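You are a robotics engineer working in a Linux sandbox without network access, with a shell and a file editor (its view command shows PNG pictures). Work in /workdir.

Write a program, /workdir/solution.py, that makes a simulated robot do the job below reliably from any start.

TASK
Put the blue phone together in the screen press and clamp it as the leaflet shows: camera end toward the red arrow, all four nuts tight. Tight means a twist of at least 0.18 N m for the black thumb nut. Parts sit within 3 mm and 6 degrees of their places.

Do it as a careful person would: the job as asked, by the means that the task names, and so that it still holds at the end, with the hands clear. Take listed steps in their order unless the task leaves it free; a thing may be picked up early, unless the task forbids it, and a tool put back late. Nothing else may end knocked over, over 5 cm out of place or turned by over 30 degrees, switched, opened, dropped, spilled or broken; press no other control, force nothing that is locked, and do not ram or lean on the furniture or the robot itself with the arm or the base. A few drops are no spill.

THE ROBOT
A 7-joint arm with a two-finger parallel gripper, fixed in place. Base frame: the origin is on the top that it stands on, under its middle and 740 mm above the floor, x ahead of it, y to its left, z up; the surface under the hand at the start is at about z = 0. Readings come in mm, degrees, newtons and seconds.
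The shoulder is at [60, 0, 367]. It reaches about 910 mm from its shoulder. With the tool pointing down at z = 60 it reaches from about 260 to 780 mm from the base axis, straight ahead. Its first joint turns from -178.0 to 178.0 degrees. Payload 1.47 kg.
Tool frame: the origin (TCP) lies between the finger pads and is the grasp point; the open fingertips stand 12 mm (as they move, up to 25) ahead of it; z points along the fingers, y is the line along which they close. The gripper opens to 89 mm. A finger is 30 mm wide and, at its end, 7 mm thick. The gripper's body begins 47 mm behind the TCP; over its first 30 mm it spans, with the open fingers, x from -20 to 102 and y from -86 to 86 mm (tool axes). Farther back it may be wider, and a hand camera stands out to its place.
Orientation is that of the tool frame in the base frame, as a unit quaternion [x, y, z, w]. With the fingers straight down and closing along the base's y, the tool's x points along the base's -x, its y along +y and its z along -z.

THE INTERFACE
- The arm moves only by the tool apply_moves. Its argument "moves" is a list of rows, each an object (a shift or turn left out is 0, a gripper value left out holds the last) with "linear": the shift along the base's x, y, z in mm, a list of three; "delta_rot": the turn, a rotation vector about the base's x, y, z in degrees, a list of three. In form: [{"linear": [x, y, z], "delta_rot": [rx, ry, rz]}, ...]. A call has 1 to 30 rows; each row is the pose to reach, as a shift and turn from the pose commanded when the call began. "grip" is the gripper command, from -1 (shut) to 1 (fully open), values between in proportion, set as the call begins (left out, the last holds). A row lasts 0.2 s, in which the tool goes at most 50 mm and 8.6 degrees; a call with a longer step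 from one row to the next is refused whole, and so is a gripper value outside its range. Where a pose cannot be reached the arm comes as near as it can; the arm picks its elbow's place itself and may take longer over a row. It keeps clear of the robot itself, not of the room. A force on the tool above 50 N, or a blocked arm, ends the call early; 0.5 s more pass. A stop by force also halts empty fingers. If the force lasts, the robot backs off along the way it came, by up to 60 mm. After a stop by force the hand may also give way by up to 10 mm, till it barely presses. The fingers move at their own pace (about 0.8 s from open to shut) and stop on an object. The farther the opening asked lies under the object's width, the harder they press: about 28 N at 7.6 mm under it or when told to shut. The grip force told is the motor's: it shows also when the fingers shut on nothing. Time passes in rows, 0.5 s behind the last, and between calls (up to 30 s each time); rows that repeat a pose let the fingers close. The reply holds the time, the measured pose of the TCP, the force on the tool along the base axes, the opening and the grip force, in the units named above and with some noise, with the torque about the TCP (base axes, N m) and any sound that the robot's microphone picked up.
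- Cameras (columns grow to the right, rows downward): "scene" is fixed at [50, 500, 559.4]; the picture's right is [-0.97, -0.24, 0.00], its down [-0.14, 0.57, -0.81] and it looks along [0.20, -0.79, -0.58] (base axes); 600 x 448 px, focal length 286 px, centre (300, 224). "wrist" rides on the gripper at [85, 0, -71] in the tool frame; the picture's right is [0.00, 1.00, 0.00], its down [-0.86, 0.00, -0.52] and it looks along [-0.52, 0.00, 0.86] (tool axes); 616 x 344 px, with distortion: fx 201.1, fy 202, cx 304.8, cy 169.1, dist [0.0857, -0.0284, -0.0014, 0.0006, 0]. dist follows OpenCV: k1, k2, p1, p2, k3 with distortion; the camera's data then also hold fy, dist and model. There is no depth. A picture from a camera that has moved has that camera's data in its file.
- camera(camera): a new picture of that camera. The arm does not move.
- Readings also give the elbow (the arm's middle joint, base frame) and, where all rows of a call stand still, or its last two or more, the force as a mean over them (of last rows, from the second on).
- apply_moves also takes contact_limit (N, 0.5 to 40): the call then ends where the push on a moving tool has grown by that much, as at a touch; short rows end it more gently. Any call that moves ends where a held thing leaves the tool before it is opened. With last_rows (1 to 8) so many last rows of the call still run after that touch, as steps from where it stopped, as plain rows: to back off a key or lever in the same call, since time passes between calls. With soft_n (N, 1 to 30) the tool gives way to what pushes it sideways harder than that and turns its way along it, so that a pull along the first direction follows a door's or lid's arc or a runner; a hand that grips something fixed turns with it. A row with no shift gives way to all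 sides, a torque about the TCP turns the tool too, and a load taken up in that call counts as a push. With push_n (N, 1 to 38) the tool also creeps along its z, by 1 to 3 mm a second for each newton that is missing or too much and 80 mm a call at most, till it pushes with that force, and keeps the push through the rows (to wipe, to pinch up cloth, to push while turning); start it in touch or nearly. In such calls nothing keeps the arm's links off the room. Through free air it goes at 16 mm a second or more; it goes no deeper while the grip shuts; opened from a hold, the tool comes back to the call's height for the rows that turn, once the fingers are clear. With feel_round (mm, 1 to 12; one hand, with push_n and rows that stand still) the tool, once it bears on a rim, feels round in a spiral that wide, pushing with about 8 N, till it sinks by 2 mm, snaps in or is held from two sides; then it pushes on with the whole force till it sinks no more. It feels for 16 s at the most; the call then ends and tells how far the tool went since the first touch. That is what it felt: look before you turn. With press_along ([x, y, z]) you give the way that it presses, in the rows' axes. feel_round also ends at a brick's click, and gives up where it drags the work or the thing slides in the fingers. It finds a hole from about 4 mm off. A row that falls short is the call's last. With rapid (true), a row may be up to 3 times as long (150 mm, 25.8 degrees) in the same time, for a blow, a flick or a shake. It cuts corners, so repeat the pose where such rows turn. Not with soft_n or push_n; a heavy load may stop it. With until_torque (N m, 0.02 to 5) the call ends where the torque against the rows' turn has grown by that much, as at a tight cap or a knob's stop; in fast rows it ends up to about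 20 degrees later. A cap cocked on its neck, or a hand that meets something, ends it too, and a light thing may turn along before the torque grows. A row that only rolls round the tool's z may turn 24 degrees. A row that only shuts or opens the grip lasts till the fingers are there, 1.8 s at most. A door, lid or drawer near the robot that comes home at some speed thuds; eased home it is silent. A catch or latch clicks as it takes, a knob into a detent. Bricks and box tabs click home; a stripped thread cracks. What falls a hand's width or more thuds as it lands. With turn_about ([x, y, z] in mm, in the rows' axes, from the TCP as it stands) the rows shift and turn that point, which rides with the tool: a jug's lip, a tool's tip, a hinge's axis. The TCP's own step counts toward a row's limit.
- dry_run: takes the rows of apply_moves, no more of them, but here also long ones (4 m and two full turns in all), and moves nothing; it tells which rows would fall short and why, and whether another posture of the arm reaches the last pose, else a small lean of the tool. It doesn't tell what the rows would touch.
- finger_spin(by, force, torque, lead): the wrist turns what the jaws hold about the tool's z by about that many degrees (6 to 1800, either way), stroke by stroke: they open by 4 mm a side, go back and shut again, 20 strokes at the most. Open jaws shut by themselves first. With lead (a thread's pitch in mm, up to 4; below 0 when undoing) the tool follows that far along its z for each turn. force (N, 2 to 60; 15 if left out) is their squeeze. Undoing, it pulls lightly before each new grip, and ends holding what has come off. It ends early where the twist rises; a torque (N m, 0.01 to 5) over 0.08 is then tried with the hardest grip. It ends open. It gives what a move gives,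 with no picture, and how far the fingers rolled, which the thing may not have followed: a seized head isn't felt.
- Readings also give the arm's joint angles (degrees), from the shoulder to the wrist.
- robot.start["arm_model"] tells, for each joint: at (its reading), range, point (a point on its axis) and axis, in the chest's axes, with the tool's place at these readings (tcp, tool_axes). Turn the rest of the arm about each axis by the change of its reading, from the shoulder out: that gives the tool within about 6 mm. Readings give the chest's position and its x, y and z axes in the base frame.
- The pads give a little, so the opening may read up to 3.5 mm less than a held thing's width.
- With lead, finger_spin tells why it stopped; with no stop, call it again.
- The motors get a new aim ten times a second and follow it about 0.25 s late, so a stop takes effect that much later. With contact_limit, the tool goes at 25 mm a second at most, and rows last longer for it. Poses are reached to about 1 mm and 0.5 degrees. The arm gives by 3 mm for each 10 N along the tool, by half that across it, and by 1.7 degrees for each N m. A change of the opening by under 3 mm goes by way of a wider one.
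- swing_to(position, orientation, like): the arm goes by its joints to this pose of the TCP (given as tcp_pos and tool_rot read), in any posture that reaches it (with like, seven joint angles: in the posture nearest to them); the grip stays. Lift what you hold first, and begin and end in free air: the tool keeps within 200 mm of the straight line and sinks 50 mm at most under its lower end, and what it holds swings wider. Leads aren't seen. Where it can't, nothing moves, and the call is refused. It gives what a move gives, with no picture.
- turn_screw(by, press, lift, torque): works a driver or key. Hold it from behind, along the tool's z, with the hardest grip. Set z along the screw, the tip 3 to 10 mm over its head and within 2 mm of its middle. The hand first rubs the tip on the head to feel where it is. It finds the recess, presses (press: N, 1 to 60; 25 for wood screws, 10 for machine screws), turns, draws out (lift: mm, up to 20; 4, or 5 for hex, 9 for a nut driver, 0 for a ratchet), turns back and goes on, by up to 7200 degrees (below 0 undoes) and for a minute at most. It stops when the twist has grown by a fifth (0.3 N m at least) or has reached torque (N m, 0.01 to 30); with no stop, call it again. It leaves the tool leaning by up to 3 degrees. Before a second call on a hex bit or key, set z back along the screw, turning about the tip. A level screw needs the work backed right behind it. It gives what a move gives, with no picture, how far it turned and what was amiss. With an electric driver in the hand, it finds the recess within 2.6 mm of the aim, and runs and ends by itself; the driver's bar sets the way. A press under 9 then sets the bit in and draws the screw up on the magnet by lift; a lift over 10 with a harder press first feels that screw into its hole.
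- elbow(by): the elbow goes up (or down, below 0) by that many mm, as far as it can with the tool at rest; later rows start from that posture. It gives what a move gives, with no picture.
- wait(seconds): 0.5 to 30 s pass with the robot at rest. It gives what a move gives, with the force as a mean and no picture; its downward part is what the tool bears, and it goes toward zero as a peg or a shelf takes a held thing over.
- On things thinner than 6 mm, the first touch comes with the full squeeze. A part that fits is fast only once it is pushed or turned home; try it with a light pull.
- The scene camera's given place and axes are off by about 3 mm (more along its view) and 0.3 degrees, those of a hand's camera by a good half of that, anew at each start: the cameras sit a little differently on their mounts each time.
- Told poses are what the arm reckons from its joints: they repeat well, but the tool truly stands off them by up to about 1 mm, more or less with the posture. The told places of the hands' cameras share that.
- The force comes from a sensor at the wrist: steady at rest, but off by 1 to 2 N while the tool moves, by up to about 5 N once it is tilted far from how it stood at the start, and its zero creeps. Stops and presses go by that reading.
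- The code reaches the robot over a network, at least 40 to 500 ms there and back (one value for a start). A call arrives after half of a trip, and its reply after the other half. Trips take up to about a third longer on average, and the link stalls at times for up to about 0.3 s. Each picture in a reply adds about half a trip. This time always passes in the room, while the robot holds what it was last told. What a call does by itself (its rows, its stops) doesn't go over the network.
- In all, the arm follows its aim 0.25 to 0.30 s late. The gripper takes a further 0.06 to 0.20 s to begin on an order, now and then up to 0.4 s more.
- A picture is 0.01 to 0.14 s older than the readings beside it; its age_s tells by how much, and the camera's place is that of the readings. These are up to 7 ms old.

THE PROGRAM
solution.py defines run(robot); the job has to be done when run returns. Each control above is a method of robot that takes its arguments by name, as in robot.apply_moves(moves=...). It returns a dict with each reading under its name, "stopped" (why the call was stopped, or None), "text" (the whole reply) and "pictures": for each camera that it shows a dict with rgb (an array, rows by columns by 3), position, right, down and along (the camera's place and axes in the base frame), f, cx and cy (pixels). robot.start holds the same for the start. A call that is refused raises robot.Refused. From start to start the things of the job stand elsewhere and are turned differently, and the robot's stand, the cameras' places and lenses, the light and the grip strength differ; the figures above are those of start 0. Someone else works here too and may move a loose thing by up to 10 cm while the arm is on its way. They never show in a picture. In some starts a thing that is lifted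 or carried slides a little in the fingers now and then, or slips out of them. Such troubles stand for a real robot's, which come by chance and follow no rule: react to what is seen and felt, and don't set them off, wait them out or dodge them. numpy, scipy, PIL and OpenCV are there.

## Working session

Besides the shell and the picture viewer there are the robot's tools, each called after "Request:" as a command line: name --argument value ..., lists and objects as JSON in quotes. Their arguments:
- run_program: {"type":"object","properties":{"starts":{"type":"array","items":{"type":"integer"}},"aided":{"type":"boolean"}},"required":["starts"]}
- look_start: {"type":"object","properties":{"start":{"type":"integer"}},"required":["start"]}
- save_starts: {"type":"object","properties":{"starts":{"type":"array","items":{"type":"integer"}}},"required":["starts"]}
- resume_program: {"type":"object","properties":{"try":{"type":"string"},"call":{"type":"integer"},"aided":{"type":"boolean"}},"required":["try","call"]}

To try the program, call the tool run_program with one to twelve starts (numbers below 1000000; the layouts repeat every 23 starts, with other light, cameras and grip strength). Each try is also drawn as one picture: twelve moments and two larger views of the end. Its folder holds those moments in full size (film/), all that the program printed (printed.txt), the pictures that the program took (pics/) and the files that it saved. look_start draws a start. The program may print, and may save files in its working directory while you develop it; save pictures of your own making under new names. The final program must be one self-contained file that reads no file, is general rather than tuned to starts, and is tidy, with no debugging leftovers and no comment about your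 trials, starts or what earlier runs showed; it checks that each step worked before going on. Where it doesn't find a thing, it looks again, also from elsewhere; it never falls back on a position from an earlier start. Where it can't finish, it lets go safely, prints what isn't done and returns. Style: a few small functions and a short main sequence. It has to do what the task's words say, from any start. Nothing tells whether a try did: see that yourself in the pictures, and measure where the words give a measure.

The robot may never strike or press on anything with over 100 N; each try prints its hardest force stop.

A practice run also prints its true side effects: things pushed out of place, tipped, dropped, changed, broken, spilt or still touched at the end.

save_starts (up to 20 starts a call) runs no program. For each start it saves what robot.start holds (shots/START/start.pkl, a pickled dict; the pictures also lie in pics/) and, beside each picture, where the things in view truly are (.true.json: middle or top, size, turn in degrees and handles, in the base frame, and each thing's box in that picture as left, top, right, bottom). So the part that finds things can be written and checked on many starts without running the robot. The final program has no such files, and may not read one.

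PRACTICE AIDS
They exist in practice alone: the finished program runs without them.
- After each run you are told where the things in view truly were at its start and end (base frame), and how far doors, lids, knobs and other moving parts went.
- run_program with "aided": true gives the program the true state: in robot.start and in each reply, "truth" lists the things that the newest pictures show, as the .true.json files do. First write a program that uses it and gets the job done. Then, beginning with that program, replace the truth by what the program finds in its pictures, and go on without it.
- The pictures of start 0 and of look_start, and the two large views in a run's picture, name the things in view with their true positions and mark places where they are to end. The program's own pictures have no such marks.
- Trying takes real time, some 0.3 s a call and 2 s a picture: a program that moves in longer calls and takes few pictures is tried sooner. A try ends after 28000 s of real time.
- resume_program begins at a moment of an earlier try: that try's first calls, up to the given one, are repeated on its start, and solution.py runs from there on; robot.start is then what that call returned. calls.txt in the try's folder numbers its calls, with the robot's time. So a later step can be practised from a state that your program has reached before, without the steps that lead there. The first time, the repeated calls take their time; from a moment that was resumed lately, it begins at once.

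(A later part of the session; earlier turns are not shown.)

```bash
cd /workdir && cat src/f_grasp.py src/g_handle.py
```

```text
# ---------------------------------------------------------------- choosing a grasp

@dataclass
class Seat:
    """Where a part belongs, in the frame of the press or of the phone body."""
    kind: Kind
    place: np.ndarray
    holder: Kind = PRESS

    def base(self, bench):
        return next(thing for thing in bench.besides() if thing.kind is self.holder and thing.placed)

    def poses(self, base):
        return base.pose @ self.place @ pose(turn=np.arange(0, 360, self.kind.period or 15)[:, None] * UP)

    def hands(self, base, hold, width):
        """Poses of the hand from which a part held like this is let go."""
        tips = carry(inv(hold), finger_corners(width))[:, 2].min()
        return at(z=max(0, self.kind.rim - tips)) @ self.poses(base) @ inv(hold)


SEATS = [
    *(Seat(BLOCK, at(59 * a, 27.4 * b, 12, np.angle(a + b * 1j, deg=True) - 45)) for a, b in CORNERS),
    Seat(PAD, at(z=12)), Seat(BODY, at(z=20)),
    Seat(BATTERY, at(-13.8, 0, 1.5), BODY), Seat(BOARD, at(39.4, 0, 1.5), BODY),
    Seat(SCREEN, at(z=28)), Seat(PAD, at(z=30.4)), Seat(PLATE, at(z=38.4)),
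    *(Seat(kind, at(86 * a, 40 * b, z)) for kind, z in ((BUFFER, 46.4), (NUT, 55.4)) for a, b in CORNERS)]


@dataclass
class Grasp:
    hand: np.ndarray
    width: float
    opening: float
    direct: bool        # whether the part can go to its seat without being put down on the way
    cost: float


def finger_corners(width):
    return [(15 * a, (width / 2 + 5) * b, tip_depth(width)) for a, b in CORNERS]


@cache
def excess_pitch(kind, pitch):
    """How far from flat a part held at this pitch is let go, as the hand has to stay off the bench."""
    period = 180 if kind.reversible else 360
    pitch = (pitch - 10 + period / 2) % period - period / 2
    return pitch - np.clip(pitch, -46, 46)


def slants(kind, tumbled):
    """Rows of roll, pitch and sideways shift of the fingers on a part, with a cost."""
    if tumbled:
        return [(roll, pitch, shift, abs(roll) / 3 + abs(excess_pitch(kind, pitch)) / 12 + abs(shift) / 8)
                for roll, pitch, shift in product((0, 12, -12), range(-176, 180, 8), (0, 8, -8))]
    level = [(0, shift, (shift / 10) ** 2) for shift in (0, 4, -4, 8, -8, 11.5, -11.5)]
    steep = [(s * pitch, -s * shift, pitch / 10) for s, pitch, shift in product((1, -1), range(4, 49, 4), (0, 7, 12))]
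    return [(roll, pitch, shift, cost + abs(roll) / 3) for roll in (0, 7, -7, 14, -14, 21, -21)
            for pitch, shift, cost in level + steep if not (roll and pitch % 12)]


@cache
def grasp_table(kind, tumbled):
    """For each width: poses of the hand in the part's frame, their costs, and which are square."""
    roll, pitch, shift, cost = np.array(slants(kind, tumbled)).T
    slanted = DOWN @ pose(turn=np.outer(roll, (1, 0, 0))) @ pose(turn=np.outer(pitch, (0, 1, 0)))
    square, table = (roll == 0) & (pitch == 0) & ((shift == 0) | (kind is not NUT)), {}
    for (x, y, bite, direction, width), flip in product(kind.grips + kind.spare_grips * tumbled, (0, 180)):
        height = (kind.shape.slabs[0].foot + kind.shape.height) / 2 if tumbled else bite
        local = (at(x, y, height, direction + flip) @ slanted
                 @ pose(np.outer(shift, (-1, 0, 0)) + (3 * tumbled - tip_depth(width)) * UP))
        balls = np.r_[hand_balls(width + 6), hand_balls(width + 12)]
        fits = (kind.shape.distance(carry(local, balls[:, :3])) - balls[:, 3]).min(1) > -0.3
        table.setdefault(width, []).append((local[fits], cost[fits] + (x * x + y * y) / 625, square[fits]))
    return {width: [np.concatenate(column) for column in zip(*rows)] for width, rows in table.items()}


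def grip_depth(thing, hands, width):
    """How far the part reaches in between the finger pads, past their rounded edges."""
    x, up = np.array(list(product((0, 5, -5, 9, -9, 12, -12, 13.5, -13.5), np.arange(1.5, 7, 0.4)))).T
    depths = []
    for side in (1, -1):
        points = np.c_[x, np.full(len(x), side * (width / 2 - 2)), tip_depth(width) - up]
        inside = thing.kind.shape.distance(thing.local(carry(hands, points))) < 0
        depths.append((inside * np.minimum(up - 1.2, 15 - abs(x))).max(1))
    return np.min(depths, 0)


def strain(hands):
    """A cost for poses near the limits of the arm."""
    return 4 * ramp(wrist_roll(hands), 135, 160) + ramp(stretch(hands), 632, 644) + 2 * ramp(stretch(hands), 160, 112)


def seat_hands(bench, seat, hold, width):
    """Those poses for letting go at the seat that are in reach and leave the fingers room, best first."""
    hands = seat.hands(seat.base(bench), hold, width)
    gaps = room(hands, hand_balls(width + 4), [thing for thing in bench.besides() if thing.placed] + bench.screens)
    good = in_reach(hands) & (wrist_roll(hands) < 150) & (gaps > -0.4)
    return hands[good][np.argsort(wrist_roll(hands[good]) - 20 * gaps[good].clip(0, 3))]


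def plan_grasp(bench, thing, seat, obstacles, near=None):
    """The best way to take a part, or None; seat is where it is to go next, if anywhere."""
    best, seat = None, None if thing.tumbled else seat
    for width, (local, cost, square) in grasp_table(thing.kind, thing.tumbled and thing.kind.shape.small).items():
        hands = thing.pose @ local
        wanted = grip_depth(thing, hands[square], width).max()
        hands[:, 2, 3] -= np.minimum(carry(hands, finger_corners(width))[..., 2].min(1) - (wanted > 3), 0)
        cost = cost + strain(hands) + thing.tumbled * (180 - tilt_of(hands)) / 40
        cost += 100 * ~(in_reach(hands) & in_reach(hands @ STAND_OFF))
        for failed in bench.failed_grasps:
            cost += 3 * ramp(unlike(hands, failed), 30, 5)
        if near:
            cost += ramp(unlike(hands, near.hand), 3, 12)
        for batch in np.array_split(np.argsort(cost), len(cost) // 60 + 1):
            if cost[batch[0]] > (best.cost if best else 50):
                break
            depth = grip_depth(thing, hands[batch], width) / wanted
            crowding, openings = crowding_of(bench, hands[batch], width, obstacles)
            totals = cost[batch] + crowding + 8 * ramp(depth, 0.95, 0.35) + 100 * (depth < 0.35)
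            for k, total, opening in sorted(zip(batch, totals, openings), key=lambda row: row[1]):
                if total < (best.cost if best else 50):
                    direct = bool(seat and square[k] and len(seat_hands(bench, seat, inv(local[k]), width)))
                    grasp = Grasp(hands[k], width, opening, direct, total + 5 * (not direct))
                    best = grasp if not best or grasp.cost < best.cost else best
    return best


def crowding_of(bench, hands, width, obstacles):
    """For each grasp: a cost for how tight the way in is, and the opening that suits it best."""
    openings, costs = width + np.array([12, 7, 4]), []
    for opening, cost in zip(openings, (0, 0.8, 2.5)):
        balls = hand_balls(opening)
        gap = np.min([room(hands @ at(z=-back), balls, obstacles) for back in (0, 15, 35)], 0)
        centres = carry(hands, balls[:, :3])
        low, clutter = centres[..., 2] - balls[:, 3], bench.read(bench.clutter, centres)
        costs.append(cost + 4 * ramp(gap, 3.5, 0) + 100 * (gap < 0) + (clutter * (low < 12)).sum(1) / 4
                     + (clutter * bench.read(bench.bulky, centres) * (low < 75) * (balls[:, 3] > 10)).sum(1) / 3)
    return np.min(costs, 0), openings[np.argmin(costs, 0)]


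def in_the_way(bench, thing):
    """A loose part that has to be moved before this one can be taken, or None."""
    neighbours = [other for other in bench.loose() if other is not thing and other.sureness > 0.6]
    for other in neighbours:
        rim = thing.local(carry(other.pose, other.kind.shape.rim))
        over = rim[thing.kind.shape.outline_distance(rim) < -2.5]
        if len(over) and over[:, 2].mean() > thing.kind.shape.slabs[0].top / 2 + 1:
            return other
    if neighbours and not plan_grasp(bench, thing, None, bench.besides(thing)):
        grasp = plan_grasp(bench, thing, None, bench.besides(thing, *neighbours))
        if grasp:
            return min(neighbours, key=lambda other: room(grasp.hand[None], hand_balls(grasp.opening), [other])[0])
    return None


def laying_hand(kind, hold):
    """The pose of the hand that sets a part held like this down at the origin, as flat as it can."""
    hand = DOWN @ inv(hold) if kind.reversible and hold[2, 2] > 0.18 * hold[0, 2] else inv(hold)
    pitch = np.degrees(np.arctan2(hand[2, 0], -hand[2, 2]))
    hand = pose(turn=-excess_pitch(kind, pitch) * hand[:3, 1]) @ hand
    return at(z=-carry(hand @ hold, kind.shape.rim)[:, 2].min()) @ hand


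def free_places(arm, bench):
    """Poses of the hand that lay what it holds on a free patch of the bench, best first."""
    size = arm.load.kind.shape.size
    blocked = bench.clutter > 0.5
    for thing in bench.besides(arm.load, *bench.screens):
        blocked |= thing.kind.shape.outline_distance(thing.local(bench.grid)) < 2
    space = cv2.distanceTransform((~blocked).astype("u1"), cv2.DIST_L2, 5) * bench.CELL - size
    cells = RANDOM.permutation(np.argwhere(space > min(10, space.max() - 8)))[:1500]
    cells = tuple(np.resize(cells, (1500, 2)).T)
    flat = pose(bench.grid[cells], RANDOM.uniform(-180, 180, (1500, 1)) * UP)
    hands, again = flat @ laying_hand(arm.load.kind, arm.hold), flat @ at(z=25) @ DOWN
    cost = (unlike(hands, arm.hand) / 150 + 3 * ramp(space[cells], 40, 10) + 3 * ramp(wrist_roll(hands), 100, 150)
            + 5 * ramp(abs(stretch(again) - 410), 130, 230) + 5 * ramp(abs(stretch(hands) - 410), 130, 230))
    if arm.load.kind.period == 360:
        cost += 3 * ramp(abs(wrist_roll(again) - 90), 30, 70)
    good = in_reach(hands) & (room(hands, hand_balls(89), bench.besides(arm.load)) > 8)
    return hands[good][np.argsort(cost[good])][:40:8]


# ---------------------------------------------------------------- handling parts


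def look_down_on(arm, bench, thing):
    roll = np.clip(to_polar(arm.hand)[3], -60, 60) + RANDOM.uniform(-25, 25)
    return look_at(arm, bench, thing.pose[:3, 3], 130 + 1.2 * thing.kind.shape.size, roll)


def inspect(arm, bench, thing):
    """Looks down on where a part was last seen; returns the view, and the part as it lies now."""
    view, found, count = look_down_on(arm, bench, thing), thing, len(bench.loose(thing.kind))
    if not bench.astray(thing):
        take_stock(bench, view, thing.pose[:3, 3] * (1 - UP), 125)
        found = min(bench.loose(thing.kind), key=lambda other: apart(thing, other), default=None)
    if found and apart(thing, found) < 20:
        if measure(found, [view], bench.besides(found)) > SURE:
            return view, found
        bench.things.remove(found)
    if len(bench.loose(thing.kind)) < count and (thing.sureness > 0.62 or bench.astray(thing)):
        raise Lost(thing, "is gone")
    raise Setback(f"the {thing.kind.name} is not where it seemed to be")


def choose(arm, bench, seat):
    """The loose part to use for a seat: one that has gone astray, else the surest and handiest."""
    def effort(thing):
        grasp = plan_grasp(bench, thing, seat, bench.besides(thing))
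        doubt = ramp(thing.sureness, 0.75, 0.5)
        return min(grasp.cost if grasp else 15, 15) + 40 * doubt - 100 * bench.astray(thing)

    return min(bench.loose(seat.kind), key=effort)


def close_in(arm, bench, thing, seat, views):
    """Brings the open hand to just short of a part, measuring it again there; returns the grasp."""
    others, last = bench.besides(thing), None
    for _ in range(6):
        grasp = plan_grasp(bench, thing, seat, others, last)
        if not grasp:
            break
        if last and unlike(grasp.hand, last.hand) < 9:
            return grasp
        arm.set_fingers(grasp.opening)
        if travel(arm, bench, [grasp.hand @ STAND_OFF], then=inv(STAND_OFF)) is None:
            bench.failed_grasps.append(grasp.hand)
            continue
        views, last, now = views[-1:] + [arm.look()], grasp, copy(thing)
        if min(measure(now, views, others), refine(now, views[-1:], STILL, others).sureness) < 0.4:
            bench.failed_grasps.append(grasp.hand)
            raise Setback(f"the {thing.kind.name} has moved")
        thing.pose = now.pose
    raise Setback(f"no way to take the {thing.kind.name}")


def pick(arm, bench, thing, grasp):
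    """Goes in, feeling for the ground if the part is thin, closes the fingers and lifts."""
    if abs(arm.opening - grasp.opening) > 2:
        arm.set_fingers(grasp.opening)
    arm.follow([grasp.hand @ STAND_OFF, *line(grasp.hand @ STAND_OFF, grasp.hand, 3.5)], contact_limit=4)
    if arm.arrived and carry(thing.pose, thing.kind.shape.rim)[:, 2].max() < 6.5:
        swing = tip_depth(grasp.width) - tip_depth(arm.opening)
        arm.move(at(z=-swing - 3.5) @ grasp.hand, step=0.6, contact_limit=2)
        arm.settle(at(z=swing) @ arm.hand, (1, 1, 0.25))
    elif arm.arrived:
        arm.settle(grasp.hand, (1 if thing.kind.period else 0.3, 1, 0.5))
    if (arm.hand - grasp.hand)[2, 3] < 2.5:
        arm.set_fingers(grasp.width - 10)
        if -4 < arm.opening - grasp.width < 2:
            arm.load, arm.hold = thing, inv(grasp.hand) @ thing.pose
            arm.hold[[0, 2], 3] -= carry(inv(grasp.hand), arm.hand[:3, 3])[[0, 2]]
            if arm.move(at(z=14) @ arm.aim, step=5, contact_limit=12):
                return
        arm.load = None
        arm.set_fingers(grasp.opening)
    bench.failed_grasps.append(grasp.hand)
    arm.move(grasp.hand @ STAND_OFF)
    raise Setback(f"the fingers missed the {thing.kind.name}")


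def check_hold(arm):
    """Measures how the part sits in the fingers now; returns the view."""
    view = arm.look()
    from_hand = copy(view)
    from_hand.hand = at()
    turn = 0.4 if arm.load.kind.period else 0.01
    same, slid = Thing(arm.load.kind, arm.hold), Thing(arm.load.kind, arm.hold)
    same.sureness = fit_edges(same, [from_hand], [1, 0.2, 0.15, 0.1, 0.1, turn])
    search_pose(slid, [from_hand], np.array([3.5, 0.3, 3, 0.5, 6, turn]), ignore="pale")
    slid.sureness = fit_edges(slid, [from_hand], [3, 0.2, 3, 0.5, 4, turn])
    before, after = (from_hand.project(slid.kind.shape.rim, hold) for hold in (arm.hold, slid.pose))
    has_slid = slid.sureness > same.sureness + 0.1 and np.median(norm(after - before, axis=1)) > 3
    arm.hold = slid.pose if has_slid else same.pose
    arm.load.pose = arm.hand @ arm.hold
    if has_slid:
        raise Setback(f"the {slid.kind.name} has slid in the fingers")
    return view


def release(arm, bench):
    """Opens the fingers as far as there is room, and draws the hand back."""
    thing, arm.load = arm.load, None
    gaps = [gap for gap in (12, 7) if room(arm.hand[None], hand_balls(arm.opening + gap), bench.besides(thing))[0] > 0]
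    arm.set_fingers(arm.opening + max(gaps, default=4.5))
    arm.move(arm.aim @ STAND_OFF, step=12)


def put_aside(arm, bench):
    """Lays the held part on a free patch of the bench."""
    above = travel(arm, bench, at(z=22) @ free_places(arm, bench), lower=22)
    if above is None:
        raise Setback(f"no place to put the {arm.load.kind.name} down")
    arm.move(at(z=-26) @ above, step=2.5, contact_limit=3)
    thing = arm.load
    release(arm, bench)
    if thing.tumbled:
        raise Lost(thing, "may have toppled")


def aim_at_seat(arm, bench, seat):
    """From a picture of the held part over its seat: the pose of the hand that seats it."""
    view, known = check_hold(arm), seat.base(bench)
    base = copy(known)
    fit_edges(base, [view], [0.3, 0.3, 0.1, 0.02, 0.02, 0.05], bench.besides(known), windows=(2, 1.5, 1, 1))
    hands = seat.hands(base, arm.hold, arm.opening)
    return hands[unlike(hands, arm.hand).argmin()]


def insert(arm, bench, seat):
    """Carries the held part over its seat and lowers it in, feeling for the way if it catches."""
    kind = seat.kind
    hands = seat_hands(bench, seat, arm.hold, arm.opening)[:3]
    clear = kind.mouth + 9 - (hands @ arm.hold)[:, 2, 3].min(initial=kind.mouth)
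    if travel(arm, bench, at(z=clear) @ hands, lower=clear) is None:
        raise Setback(f"the {kind.name} does not get to its place as it is held")
    for _ in range(3):
        goal = aim_at_seat(arm, bench, seat)
        arm.move(at(z=clear - 3) @ goal, contact_limit=6)
        if seat.holder is BODY:
            arm.move(goal, step=2, contact_limit=3)
            return arm.settle(goal, (0.2, 0.4, 0.5))
        arm.move(at(z=-2) @ goal, step=2, contact_limit=4)
        if kind is NUT:
            return None
        if (arm.hand - goal)[2, 3] > 1.5:
            arm.follow([arm.aim] * 3, push_n=8, feel_round=3)
        if (arm.hand - goal)[2, 3] < 2.2:
            return None
        arm.move(at(z=clear + (goal - arm.hand)[2, 3]) @ arm.hand, step=6)
    raise Setback(f"the {kind.name} does not go in")


def press_home(arm, bench, seat):
    """Feels with shut fingers whether a part is down in the phone body, and works it in if it is not."""
    top = seat.poses(seat.base(bench))[0] @ at(z=seat.kind.shape.rim[:, 2].max())
    hands = top @ pose(tip_depth(0) * UP, np.array([[90], [-90], [0], [180]]) * UP) @ DOWN
    arm.set_fingers(0)
    above = travel(arm, bench, at(z=14) @ hands[np.argsort(wrist_roll(hands) + [0, 0, 99, 99])], lower=14)
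    if above is None:
        return False
    goal = at(z=-14) @ above
    for _ in range(4):
        arm.move(at(z=-2) @ goal, step=1.2, contact_limit=2.5)
        down = (arm.hand - goal)[2, 3] < 1.5
        if not down:
            arm.follow([arm.aim] * 3, push_n=5, feel_round=3)
        arm.follow([at(z=8) @ arm.aim, above])
        if down:
            return True
    return False


def spin_tight(arm):
    """Turns the nut under the hand until the twist says that it is tight; returns whether it does."""
    arm.load, lowest = None, arm.hand[2, 3] - 8
    for _ in range(5):
        arm.note(arm.robot.finger_spin(by=1800, lead=1.0, torque=TIGHT))
        if arm.stopped or arm.hand[2, 3] < lowest:
            break
    tight = "torque asked" in (arm.stopped or "")
    clear = arm.aim @ STAND_OFF
    arm.follow([*line(arm.aim, clear, 12), *line(clear, nudge(clear, [0, 0, 0, 0, 0, arm.joints[6]]), 12)])
    arm.lift_elbow()
    return tight


def tighten(arm, bench, seat):
    """Puts the fingers round a nut that is on its post, and turns it tight."""
    hands = seat_hands(bench, seat, inv(at(z=3 + tip_depth(26)) @ DOWN), 26)
    arm.set_fingers(38)
    above = travel(arm, bench, hands[:3] @ STAND_OFF, then=inv(STAND_OFF))
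    return above is not None and arm.move(above @ inv(STAND_OFF), step=4, contact_limit=4) and spin_tight(arm)


def misfit(arm, bench, thing, seat):
    """Looks at a part from two sides; returns its offset from the seat, 1 being as much as is allowed."""
    views, base = [arm.look(), look_down_on(arm, bench, thing)], seat.base(bench)
    if measure(thing, views, bench.besides(thing, base)) < 0.4:
        return np.inf
    off = min((between(place, thing.pose) for place in seat.poses(base)), key=norm)
    return max(norm(off[:3]) / 2.6, norm(off[3:5]) / 5, abs(off[5]) / 5 * bool(thing.kind.period))


def is_seated(arm, bench, thing, seat):
    """Whether the part is in its seat; one that is nearly there is helped in."""
    off = misfit(arm, bench, thing, seat)
    if seat.holder is BODY:
        return off < 2.5 and press_home(arm, bench, seat)
    if seat.kind is NUT and 1 < off < 2.2:
        return tighten(arm, bench, seat) and misfit(arm, bench, thing, seat) < 1
    return off < 1


def bring(arm, bench, thing, seat):
    """Takes a part to its seat, or else one step nearer: to a handier place, or clear of its neighbour."""
    view, thing = inspect(arm, bench, thing)
    blocker = in_the_way(bench, thing)
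    if blocker:
        view, thing = inspect(arm, bench, blocker)
    grasp = close_in(arm, bench, thing, None if blocker else seat, [view])
    pick(arm, bench, thing, grasp)
    if not grasp.direct:
        return put_aside(arm, bench)
    insert(arm, bench, seat)
    if seat.kind is NUT:
        spin_tight(arm)
    else:
        release(arm, bench)
    thing.pose[2, 3] = seat.poses(seat.base(bench))[0, 2, 3]


def fill(arm, bench, seat):
    """Gets a part into a seat, going by what is seen after each step and each setback."""
    reason = "it does not sit right"
    for _ in range(16):
        if not bench.loose(seat.kind):
            search(arm, bench, seat.kind)
        try:
            if arm.load:
                put_aside(arm, bench)
            thing = choose(arm, bench, seat)
            if bench.on_press(thing) and not thing.tumbled and is_seated(arm, bench, thing, seat):
                thing.placed = True
                return
            bring(arm, bench, thing, seat)
        except Lost as lost:
            reason, bench.things = lost, [thing for thing in bench.things if thing is not lost.thing]
            search_near(arm, bench, lost.thing.kind, lost.thing.pose[:3, 3])
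        except (Setback, arm.robot.Refused) as setback:
            reason = setback
    raise Setback(reason)


def check_nut(arm, bench, seat):
    """Tries a nut once more, now that the others bear on the plate too."""
    for _ in range(3):
        with suppress(Setback, arm.robot.Refused):
            if tighten(arm, bench, seat):
                return
    raise Setback("a nut does not come tight")


def withdraw(arm, bench):
    """Lays down what is still held, and takes the hand away from the work."""
    for _ in range(3):
        with suppress(Setback):
            if arm.load:
                put_aside(arm, bench)
    with suppress(Setback):
        if arm.load:
            arm.move(at(z=-arm.aim[2, 3]) @ arm.aim, step=4, contact_limit=3)
            release(arm, bench)
        look_at(arm, bench, bench.press.pose[:3, 3], 320)


def run(robot):
    arm, bench = Arm(robot), None
    steps = [(fill, seat, f"fit a {seat.kind.name}") for seat in SEATS]
    steps += [(check_nut, seat, "try a nut for tightness") for seat in SEATS if seat.kind is NUT]
    try:
        bench = find_press(arm)
        gauge_press(arm, bench)
        survey(arm, bench)
        while steps:
            action, seat, _ = steps[0]
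            action(arm, bench, seat)
            steps.pop(0)
        print("The phone is assembled and clamped.")
    except (Setback, robot.Refused) as setback:
        print(f"Stopped: {setback}. Not done: {', '.join(name for _, _, name in steps)}.")
    if bench:
        withdraw(arm, bench)
```

```bash
cd /workdir && cat src/c_arm.py src/d_plan.py src/e_survey.py src/z_hooks.py
```

```text
# ---------------------------------------------------------------- the arm

class Setback(Exception):
    """A step did not work out; it may be tried again after a fresh look."""


class Lost(Setback):
    """A part is not where it was thought to be."""

    def __init__(self, thing, what):
        super().__init__(f"the {thing.kind.name} {what}")
        self.thing = thing


def to_polar(hand):
    """Radius and azimuth about the first joint, height, roll of the wrist, and two angles of lean."""
    x, y, _ = hand[:3, 3] - SHOULDER
    azimuth = np.degrees(np.arctan2(y, x))
    turn = Rotation.from_matrix((at(yaw=-azimuth) @ hand @ DOWN)[:3, :3])
    return np.r_[np.hypot(x, y), azimuth, hand[2, 3], turn.as_euler("zyx", degrees=True)]


def from_polar(polar):
    polar = np.asarray(polar, float)
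    turn = Rotation.from_euler("zyx", polar[..., 3:], degrees=True).as_rotvec(degrees=True)
    return pose(SHOULDER * [1, 1, 0], polar[..., 1:2] * UP) @ pose(polar[..., :3] * [1, 0, 1], turn) @ DOWN


def line(start, goal, step):
    """Poses along the straight way, at most one step apart."""
    change = between(start, goal)
    count = int(max(norm(change[:3]) / step, norm(change[3:]) / 7)) + 1
    return nudge(start, np.linspace(0, 1, count + 1)[1:, None] * change)


def arc(start, goal, step):
    """Poses along the way round the first joint, which keeps the wrist within its range."""
    a, b = to_polar(start), to_polar(goal)
    change = b - a
    length = norm(change[:3] * [1, np.radians(max(a[0], b[0])), 1])
    turn = abs(change[1] + change[3]) + norm(change[4:]) + 0.7 * abs(change[1])
    return from_polar(np.linspace(a, b, int(max(length, 5 * turn) / step) + 2)[1:])


def wrist_of(hands):
    """Where the arm's wrist lies for these poses of the hand."""
    axis = hands[..., :3, 2]
    flange = hands[..., :3, 3] - 247 * axis
    back = np.cross(axis, np.cross(SHOULDER - flange, axis))
    return flange + 76 * back / norm(back, axis=-1, keepdims=True)


def stretch(hands):
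    return norm(wrist_of(hands) - SHOULDER, axis=-1)


def wrist_roll(hands):
    """About how far the last joint stands from the middle of its range; a sideways lean adds to it."""
    out, camera_side, axis = (v[:, 0] + 1j * v[:, 1] for v in (wrist_of(hands) - SHOULDER, hands[..., 0], hands[..., 2]))
    roll = np.angle(camera_side / out, deg=True)
    return np.maximum(abs(roll), abs(roll + 100 * (axis * abs(out) / out).imag))


def in_reach(hands):
    """Whether the arm is long enough, its last joint within range, and the hand clear of its column."""
    corners = carry(hands, [(0, 0, -247), (0, 30, -70), (0, -30, -70), (70, 0, -83)]) - SHOULDER
    return ((stretch(hands) > 112) & (stretch(hands) < 644) & (wrist_roll(hands) < 160)
            & (norm(corners[..., :2], axis=2) > 125).all(1))


class Arm:
    """The robot's controls in terms of poses."""

    def __init__(self, robot):
        self.robot = robot
        self.load = self.hold = None    # the part held, and its pose in the hand
        self.note(robot.start)
        self.mount = inv(self.hand) @ camera_pose(robot.start["pictures"]["wrist"])

    def note(self, reply, way=()):
        """Takes in the readings after a move along that way."""
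        self.hand = pose(reply["tcp_pos"], Rotation.from_quat(reply["tool_rot"]).as_rotvec(degrees=True))
        self.opening, self.force, self.stopped = reply["opening"], np.array(reply["wrist_force"]), reply["stopped"]
        self.elbow, self.joints = np.array(reply["elbow"]), reply["joint angles"]
        self.arrived = not (len(way) == 0 or self.stopped or "commanded pose" in reply["text"]
                            or norm(between(self.hand, way[-1])) > 4)
        self.aim = way[-1] if self.arrived else self.hand
        if self.load:
            self.load.pose = self.hand @ self.hold
            if reply["finger_force"] < 3 or "left" in (self.stopped or ""):
                thing, self.load = self.load, None
                if len(way):    # a slip shows some rows after it began
                    thing.pose = way[max(0, unlike(np.array(way), self.hand).argmin() - 3)] @ self.hold
                self.set_fingers(self.opening)
                raise Lost(thing, "slipped out of the fingers")

    def rows(self, poses):
        changes = [between(self.aim, goal).tolist() for goal in poses]
        return [{"linear": change[:3], "delta_rot": change[3:]} for change in changes]

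    def can_follow(self, poses):
        return self.robot.dry_run(moves=self.rows(poses))["text"].startswith("every row is in reach")

    def follow(self, poses, **options):
        """Goes through the poses; returns whether it got to the end."""
        for k in range(0, len(poses), 30):
            part = poses[k:k + 30]
            self.note(self.robot.apply_moves(moves=self.rows(part), **options), part)
            if not self.arrived:
                return False
        return True

    def move(self, goal, step=20, **options):
        return self.follow(line(self.aim, goal, step), **options)

    def settle(self, goal, within=(0.35, 0.35, 0.35)):
        """Goes to a pose nearby, and again until the hand reads close to it along each of its axes."""
        for _ in range(6):
            if (abs(carry(inv(goal), self.hand[:3, 3])) < within).all():
                return
            self.follow([goal @ at(z=-1.5), goal])

    def lift_elbow(self):
        """Brings the elbow back up when it has wandered to one side."""
        sideways = np.cross(UP, wrist_of(self.hand) - SHOULDER)
        if abs((self.elbow - SHOULDER) @ sideways) > 70 * norm(sideways):
            with suppress(self.robot.Refused):
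                self.note(self.robot.elbow(by=200), [self.aim])

    def set_fingers(self, opening):
        self.follow([self.aim] * 3, grip=float(np.clip(opening / 44.5 - 1, -1, 1)))

    def look(self):
        picture = self.robot.camera(camera="wrist")["pictures"]["wrist"]
        return View(picture, self.hand, self.mount, self.opening)


# ---------------------------------------------------------------- finding a way

class Bench:
    """What is known of the bench: fixed things, parts, and a map of whatever else covers it."""
    CELL, HALF = 4, 600

    def __init__(self, press, leaflets):
        self.press, self.things, self.failed_grasps = press, [], []
        wall = Thing(WALL, at(*carry(leaflets[0].pose, (0, 150, 0))[:2], yaw=yaw_of(press.pose)))
        self.screens = [Thing(STAND, at()), wall] + [Thing(PROP, leaflet.pose) for leaflet in leaflets]
        self.fixed = [press] + self.screens
        self.grid = square_grid(self.HALF, self.CELL) + press.pose[:3, 3]
        self.clutter = self.bulky = np.zeros(self.grid.shape[:2], "f4")

    def besides(self, *these):
        return [thing for thing in self.fixed + self.things if thing not in these]

    def loose(self, kind=None):
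        return [thing for thing in self.things if not thing.placed and kind in (None, thing.kind)]

    def on_press(self, thing):
        return PRESS.shape.outline_distance(self.press.local(thing.pose[:3, 3])) < 0

    def astray(self, thing):
        return thing.tumbled or thing.pose[2, 3] > 14 or self.on_press(thing)

    def admit(self, thing):
        """Notes a sighting, unless a surer one explains the same patch."""
        rivals = [other for other in self.things if same_patch(thing, other) or same_patch(other, thing)]
        if thing.sureness > SURE and all(thing.sureness > r.sureness and not self.astray(r) for r in rivals):
            self.things = [other for other in self.things if other not in rivals] + [thing]

    def map_clutter(self, views):
        self.clutter = 1 - mosaic(views, "bare", self.grid, self.fixed)
        for thing in self.things + [self.press]:
            self.clutter[thing.kind.shape.outline_distance(thing.local(self.grid)) < 4] = 0
        cores = cv2.erode(cv2.blur(self.clutter, (3, 3)), np.ones((9, 9)))
        self.bulky = cv2.dilate(cores, np.ones((17, 17)))

    def read(self, chart, points):
        return sample(chart, (points - self.grid[0, 0])[..., :2] / self.CELL)

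    def clears(self, hands, balls, floor):
        """For each pose of the hand, whether it keeps above that floor, and higher over bulky clutter."""
        centres = carry(hands, balls[:, :3])
        least = np.where(self.read(self.bulky, centres) > 0.6, 85, floor)
        return (centres[..., 2] - balls[:, 3] > least).all(1)


def hand_balls(opening):
    """The hand as balls (x, y, z, radius) in the tool frame; the large ones include a margin."""
    y, tip = opening / 2, tip_depth(opening)
    side = [(x, y + 3.5, tip - up, 3.5) for up in (3, 10) for x in (-12, -6, 0, 6, 12)]
    side += [(x, y + out, tip - 1, 1.3) for out in (1, 6) for x in (-14, 14)]
    side += [(x, y + 6, tip - up, 6) for up in (21, 31) for x in (-10, 0, 10)]
    side += [(-6, y + 10, tip - 45, 12), (6, y + 10, tip - 45, 12), (0, y + 18, tip - 60, 18),
             (0, y + 25, tip - 80, 22), (0, 15, -70, 26), (0, 38, -70, 26), (0, 22, -100, 42),
             (0, 22, -135, 42), (0, 45, -163, 22)]
    middle = [(-32, 0, -100, 28), (93, 0, -83, 25), (62, 0, -104, 22),
              (0, 0, -175, 46), (0, 0, -215, 46), (0, 0, -255, 55)]
    return np.array([np.multiply(ball, (1, s, 1, 1)) for ball in side for s in (1, -1)] + middle)


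def body_balls(arm):
    """The hand as it is now, with what it holds."""
    if not arm.load:
        return hand_balls(arm.opening)
    rim = arm.load.kind.shape.rim
    rim = carry(arm.hold, rim[::len(rim) // 70 + 1])
    return np.r_[hand_balls(arm.opening), np.c_[rim, np.ones(len(rim))]]


def room(hands, balls, obstacles):
    """For each pose of the hand, the least gap between the obstacles and the balls or the forearm."""
    wrist = wrist_of(hands)[:, None]
    forearm = wrist + np.array([[0], [0.12], [0.25]]) * (SHOULDER + 120 * UP - wrist)
    centres = np.concatenate([carry(hands, balls[:, :3]), forearm], 1)
    radii = np.broadcast_to(np.r_[balls[:, 3], 70, 65, 65], centres.shape[:2])
    gaps = np.where(radii > 10, centres[..., 2] - radii, 30)
    for thing in obstacles:
        near = np.square(centres - thing.pose[:3, 3]).sum(2) < (radii + thing.kind.shape.extent + 25) ** 2
        if near.any():
            gaps[near] = np.minimum(gaps[near], thing.kind.shape.distance(thing.local(centres[near])) - radii[near])
    return gaps.min(1)


def routes(arm, bench, goal):
    """Clear ways to the goal, the lowest first: straight out, round the first joint, straight in."""
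    balls, obstacles = body_balls(arm), bench.besides(arm.load)
    margin, floor = (7, 18) if arm.load else (12, 42)

    def in_open_air(hands):
        return (bench.clears(hands, balls, floor).all() and in_reach(hands).all()
                and room(hands, balls, obstacles).min() > margin)

    def exits(hand):
        least, found = min(room(hand[None], balls, obstacles)[0], 3) - 1, {}
        inward = (SHOULDER - hand[:3, 3]) / norm(SHOULDER - hand[:3, 3])
        outward = carry(at(yaw=to_polar(hand)[1]), (0.6, 0, 0.8))
        ways = (UP, -hand[:3, 2], inward if stretch(hand) > 220 else outward)
        for length, way in product((0, 15, 30, 50, 80, 120, 180, 260, 340), ways):
            leg = line(hand, nudge(hand, [*(length * way), 0, 0, 0]), 10)
            if in_open_air(leg[-1:]) and room(leg, balls, obstacles).min() > least:
                found[tuple((length * way / 5).round())] = length * (2 - way[2]), leg[-1]
        return found.values()

    if room(goal[None], balls, obstacles)[0] < -1:
        return
    for (_, out), (_, into) in sorted(product(exits(arm.aim), exits(goal)), key=lambda p: p[0][0] + p[1][0]):
        if in_open_air(arc(out, into, 10)):
            step = 30 if arm.load else 38
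            yield [*line(arm.aim, out, 25), out, *arc(out, into, step), into], line(into, goal, 20)


def travel(arm, bench, goals, lower=0, then=np.eye(4)):
    """Goes through free air to the first goal that it can get to and go on from; returns it, or None."""
    for goal in goals:
        for route, way_in in islice(routes(arm, bench, goal), 0, 11, 5):
            if arm.can_follow([*route[::-max(3, len(route) // 20)][::-1], goal, at(z=-lower) @ goal @ then]):
                if arm.follow(route) and (unlike(arm.aim, goal) < 1 or arm.follow(way_in, contact_limit=6)):
                    arm.lift_elbow()
                    return goal
                if arm.stopped:
                    arm.move(at(z=15) @ arm.aim, contact_limit=10)
                    raise Setback("something is in the way of the hand")
                break
    return None


def untwist(arm, bench):
    """Work close to the column can turn the forearm over; high above the bench it is swung back."""
    azimuth = np.clip(to_polar(arm.hand)[1], -60, 60)
    high = from_polar([380, azimuth, 350, np.clip(to_polar(arm.hand)[3] + arm.joints[6] / 2, -120, 120), 0, 0])
    if travel(arm, bench, [high]) is not None:
        with suppress(arm.robot.Refused):
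            turn = Rotation.from_matrix(high[:3, :3]).as_quat()
            arm.note(arm.robot.swing_to(position=high[:3, 3].tolist(), orientation=turn.tolist(),
                                        like=[float(azimuth), -15, 0, 130, 0, 60, 0]))


def viewpoints(arm, bench, target, distance, roll):
    """Poses of the hand from which the camera sees the target from above, the best first."""
    azimuth = to_polar(at(*target) @ DOWN)[1]
    wish, leeway = np.array([0, -14, roll, 0, -0.3]), np.array([12, 10, 50, 0.2, 0.12])
    drawn = wish + leeway * RANDOM.normal(size=(1000, 5)) * np.linspace(0.1, 2.5, 1000)[:, None]
    drawn = drawn[(abs(drawn[:, 3:] - wish[3:]) < (0.7, 0.28)).all(1)]
    turns = Rotation.from_euler("xyz", drawn[:, :3] + [0, 0, azimuth], degrees=True)
    hands = pose(turn=turns.as_rotvec(degrees=True)) @ DOWN
    cameras = hands @ arm.mount
    rays = np.einsum("nij,nj->ni", cameras[:, :3, :3], np.c_[drawn[:, 3:], np.ones(len(drawn))])
    rays /= norm(rays, axis=1, keepdims=True)
    farther = RANDOM.choice([0, 0, 25, 50], len(rays))
    eyes = target - (distance + farther[:, None]) * rays
    hands[:, :3, 3] = eyes - cameras[:, :3, 3]
    cost = np.square((drawn - wish) / leeway).sum(1) + np.square(rays[:, :2] / 0.2).sum(1) + farther / 12
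    cost += 12 * ramp(norm((wrist_of(hands) - SHOULDER)[:, :2], axis=1), 190, 120)
    balls = np.r_[hand_balls(89), hand_balls(arm.opening)]
    free = (in_reach(hands) & (wrist_roll(hands) < 140) & bench.clears(hands, balls, 43)
            & (room(hands, balls, bench.besides()) > 14))
    order = [k for k in np.argsort(cost) if free[k]]
    return list(islice((hands[k] for k in order if in_sight(target[None], eyes[k], bench.screens)[0]), 0, 60, 12))


def look_at(arm, bench, target, distance, roll=0):
    if abs(arm.joints[4]) > 80:
        untwist(arm, bench)
    if travel(arm, bench, viewpoints(arm, bench, target, distance, roll)) is None:
        raise Setback("no place to look from")
    if arm.opening < 85:
        arm.set_fingers(89)
    return arm.look()


def look_round(arm, bench, target, distance):
    """Views of a place from three sides, as far as the arm gets there."""
    views = []
    for yaw in RANDOM.uniform(0, 120) + np.array([0, 120, 240, 60, 180, 300]):
        with suppress(Setback):
            if len(views) < 3:
                views.append(look_at(arm, bench, carry(at(*target, yaw), (0.45 * distance, 0, 0)), distance))
    return views


# ---------------------------------------------------------------- looking round

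def find_press(arm):
    """Sweeps the camera high over the bench; returns the bench with its press and leaflets."""
    views = [View(arm.robot.start["pictures"]["wrist"], arm.hand, arm.mount, arm.opening)]
    arm.move(nudge(arm.aim, [0, 0, max(0, 330 - arm.aim[2, 3]), 0, 0, 0]), grip=1)
    for radius, azimuths in ((410, (-75, -38, 0, 38, 75)), (370, (90, 55, 20, -20, -55, -90))):
        for azimuth in azimuths:
            goal = from_polar([radius, azimuth, 330, 0, -24, 0])
            arm.follow([*arc(arm.aim, goal, 38), goal])
            arm.lift_elbow()
            views.append(arm.look())
        score, place = max((found for view in views for found in spot_press(view)),
                           key=lambda found: found[0], default=(0, None))
        if score > 0.35:
            press = Thing(PRESS, place, placed=True)
            fit_edges(press, views, [8, 8, 0.01, 0.01, 0.01, 3], windows=(4, 3, 2, 2))
            return Bench(press, list(spot_leaflets(press, views)))
    raise Setback("the press is not to be seen")


def gauge_press(arm, bench):
    """Looks at the press from all sides, which also shows how the camera sits on the hand."""
    views = []
    for roll, distance, (a, b) in zip(range(-120, 121, 30), cycle((170, 220, 270)), cycle(CORNERS)):
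        with suppress(Setback):
            views.append(look_at(arm, bench, carry(bench.press.pose, (65 * a, 45 * b, 12)), distance, roll))
    if len(views) < 4:
        raise Setback("the press cannot be seen from close by")
    search_pose(bench.press, views, np.array([5, 5, 0.01, 0.01, 0.01, 4]))
    arm.mount = calibrate(bench.press, views)


def share_in_picture(thing, view, others):
    points = thing.kind.shape.spots[thing.kind.shape.slabs[0].colour][0]
    return view.shows(carry(thing.pose, points), others).mean()


def same_patch(thing, other):
    """Whether the thing claims a patch of colour that belongs to the other."""
    colour = thing.kind.shape.slabs[0].colour
    points, sign = thing.kind.shape.spots[colour]
    points = other.local(carry(thing.pose, points[sign > 0]))
    stacked = other.placed and points[:, 2].mean() > other.kind.shape.colours.get(colour, 0) + 3
    return not stacked and (other.kind.shape.pattern(colour, points) > 0).mean() > 0.25


def take_stock(bench, view, middle, half, kinds=PARTS):
    """Brings the list of loose parts up to date round a place, from one picture."""
    for kind in kinds:
        known = [thing for thing in bench.loose(kind) if abs(thing.pose[:2, 3] - middle[:2]).max() < half
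                 and share_in_picture(thing, view, bench.screens) > 0.93 and not bench.astray(thing)]
        bench.things = [thing for thing in bench.things if thing not in known]
        sightings = list(spot(kind, [view], middle, half, bench.screens))
        sightings += [old for old in known if all(apart(old, new) > 4 for new in sightings)]
        for thing in sightings:
            share = share_in_picture(thing, view, bench.screens)
            if share > 0.6 and not bench.on_press(thing):
                others = [other for other in bench.besides() if other.kind is not kind]
                thing.sureness = measure(thing, [view], others) * share
                bench.admit(thing)


def lookouts(bench):
    """Places that cover the bench round the press, in the order of a sweep."""
    steps = np.arange(-2, 3) * 155
    places = np.array([(x, y, 0) for row, x in enumerate(steps) for y in steps[::(-1) ** row]])
    return carry(bench.press.pose, places + RANDOM.uniform(-15, 15, places.shape) * (1 - UP))


def survey(arm, bench):
    """Looks over the whole bench and notes the parts and the clutter on it."""
    views = []
    for place in lookouts(bench):
        with suppress(Setback):
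            views.append(look_at(arm, bench, place, 280))
            take_stock(bench, views[-1], place, 150)
    bench.map_clutter(views)


def search_near(arm, bench, kind, place):
    """Looks round a place for a part that is not on the list, lying anyhow, and notes it."""
    views = look_round(arm, bench, place * (1 - UP), 250)
    known = [thing for thing in bench.things
             if thing.kind.shape.tint == kind.shape.tint and (thing.kind.shape.small or not thing.placed)]
    specks = spot_specks(kind, views, place, known, bench.fixed) if views else ()
    for speck in islice((speck for speck in specks if bench.read(bench.clutter, speck[None]) < 0.6), 2):
        close_views = look_round(arm, bench, speck, 130 + 1.2 * kind.shape.size) or views
        thing = find_attitude(kind, speck, close_views, bench.besides())
        if tilt_of(thing.pose) < 12:
            thing.tumbled = False
            measure(thing, close_views, bench.besides())
        if thing.sureness > SURE:
            return bench.things.append(thing)
    for view in views:
        take_stock(bench, view, place * (1 - UP), 160, [kind])


def search(arm, bench, kind):
    """Goes over the bench again, from the press outward, until a part of this kind turns up."""
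    places = sorted(lookouts(bench)[::2], key=lambda place: norm(bench.press.local(place)))
    for place in places + list(lookouts(bench)[1::2]):
        search_near(arm, bench, kind, place)
        if bench.loose(kind):
            return
    raise Setback(f"no {kind.name} is to be seen")


# ================= DEV HOOKS
import pickle, time, traceback
np.set_printoptions(precision=1,suppress=True,linewidth=200)
_S={'views':[], 'arm':None,'bench':None,'n':0}
_T0=time.time();_LOG=open('log.txt','w')
def L(*a):
    print(f"[{_S['n']}]",*a,file=_LOG,flush=True)
def tw(T):
    return f"({T[0,3]:.1f},{T[1,3]:.1f},{T[2,3]:.1f} y{yaw_of(T):.1f} t{tilt_of(T):.1f})"
def _fmt(x):
    if isinstance(x,Thing): return f"{x.kind.name.split()[-1]}{tw(x.pose)}s{x.sureness:.2f}"
    if isinstance(x,Kind): return x.name
    if isinstance(x,np.ndarray): return tw(x) if x.shape==(4,4) else str(x) if x.size<7 else f'arr{x.shape}'
    if isinstance(x,(Arm,Bench,View)): return ''
    if isinstance(x,(list,tuple)): return '['+' '.join(_fmt(y) for y in x[:4])+']'
    if isinstance(x,float): return f'{x:.2f}'
    if hasattr(x,'__dataclass_fields__'): return '{'+' '.join(k+'='+_fmt(getattr(x,k)) for k in x.__dataclass_fields__)+'}'
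    return str(x)
class _Rob:
    def __init__(s,r): s._r=r; s.start=r.start; s.Refused=r.Refused
    def __getattr__(s,n):
        def f(**k):
            if _S['n']-_S.get('fill',_S['n'])>330: raise RuntimeError('dev cap')
            r=getattr(s._r,n)(**k);_S['n']+=1;_S['reply']=r
            if n=='dry_run':
                if not r["text"].startswith("every row"): L('   dry',r['text'][:200])
            elif n!='camera':
                L('   ',n,len(k.get('moves',[])),{a:(round(b,2) if isinstance(b,float) else b) for a,b in k.items() if a!='moves'},r['time_s'],r['tcp_pos'],'F',r['wrist_force'],'op',r['opening'],r['finger_force'],'j57',*[int(r['joint angles'][k]) for k in (4,6)],'el',r['elbow'][2],r['text'].split('time_s')[0][:150],*[t[:110].replace('\n','; ') for t in r['text'].split('chest axes')[1].split('\n',1)[1:]])
            return r
        return f
def _snap():
    b=_S['bench']
    return [(t.kind.name,t.pose.copy(),t.sureness,t.placed) for t in b.fixed+b.things] if b else []
_look=Arm.look
def _look2(s):
    if _S['views']: _S['views'][-1]['after']=_snap()
    v=_look(s);v.n=_S['n']
    _S['views'].append(dict(n=_S['n'],hand=v.hand,mount=v.mount,op=s.opening,before=_snap(),hold=s.hold if s.load else None,load=s.load and s.load.kind.name,truth=_S['reply'].get('truth')));L('   look',tw(v.pose));return v
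Arm.look=_look2
_binit=Bench.__init__
def _binit2(s,*a): _binit(s,*a);_S['bench']=s;L('bench',_fmt(a[0]),[(tw(inv(a[0].pose)@l.pose@at(y=-150)),round(l.sureness,2)) for l in a[1]])
Bench.__init__=_binit2
def _wrap(name,loud=False):
    g=globals()
    if name not in g: return
    f=g[name]
    def w(*a,**k):
        if name=='fill': _S['fill']=_S['n']
        L('>',name,*[_fmt(x) for x in a],k or '');t=time.process_time()
        try: r=f(*a,**k)
        except Exception as e:
            L('!',name,repr(e))
            if loud: print(f"[{_S['n']}]",e)
            raise
        L('<',name,_fmt(r),*[_fmt(x) for x in a if isinstance(x,Thing)],f'cpu {time.process_time()-t:.1f}');return r
    g[name]=w
for _n in 'gauge_press survey plan_grasp misfit untwist press_home spin_tight release inspect close_in pick put_aside insert aim_at_seat search_near search find_attitude tighten in_the_way fill'.split(): _wrap(_n)
_si=Setback.__init__
def _si2(s,m):
    _si(s,m)
    if isinstance(m,str) and 'no place to look' not in m: print(f"[{_S['n']}]",m)
Setback.__init__=_si2
_ch=check_hold
def check_hold(arm):
    h=arm.hold;v=_ch(arm);L('   hold',tw(h),'change',between(h,arm.hold))
    for t in _S['reply'].get('truth') or []:
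        c=t.get('centre',t.get('middle'))
        if c and arm.load.kind.name in t['name'] and norm(c-arm.load.pose[:3,3])<30: L('   true',c,t['yaw'],t['tilt'],t['foot_top_z'],'mine',tw(arm.load.pose))
    return v
_run=run
def run(robot):
    try: _run(_Rob(robot))
    except Exception: print(traceback.format_exc()[-500:])
    b=_S['bench']
    if _S['views']: _S['views'][-1]['after']=_snap()
    if b:
        for t in b.things: L('end',_fmt(t),tw(inv(b.press.pose)@t.pose),t.placed)
    pickle.dump(dict(views=_S['views'],clutter=b and (b.clutter*255).astype('u1'),grid0=b and b.grid[0,0]),open('state.pkl','wb'))
    print('calls',_S['n'],'pics',len(_S['views']),'cpu %.0f'%time.process_time(),'wall %.0f'%(time.time()-_T0))
```

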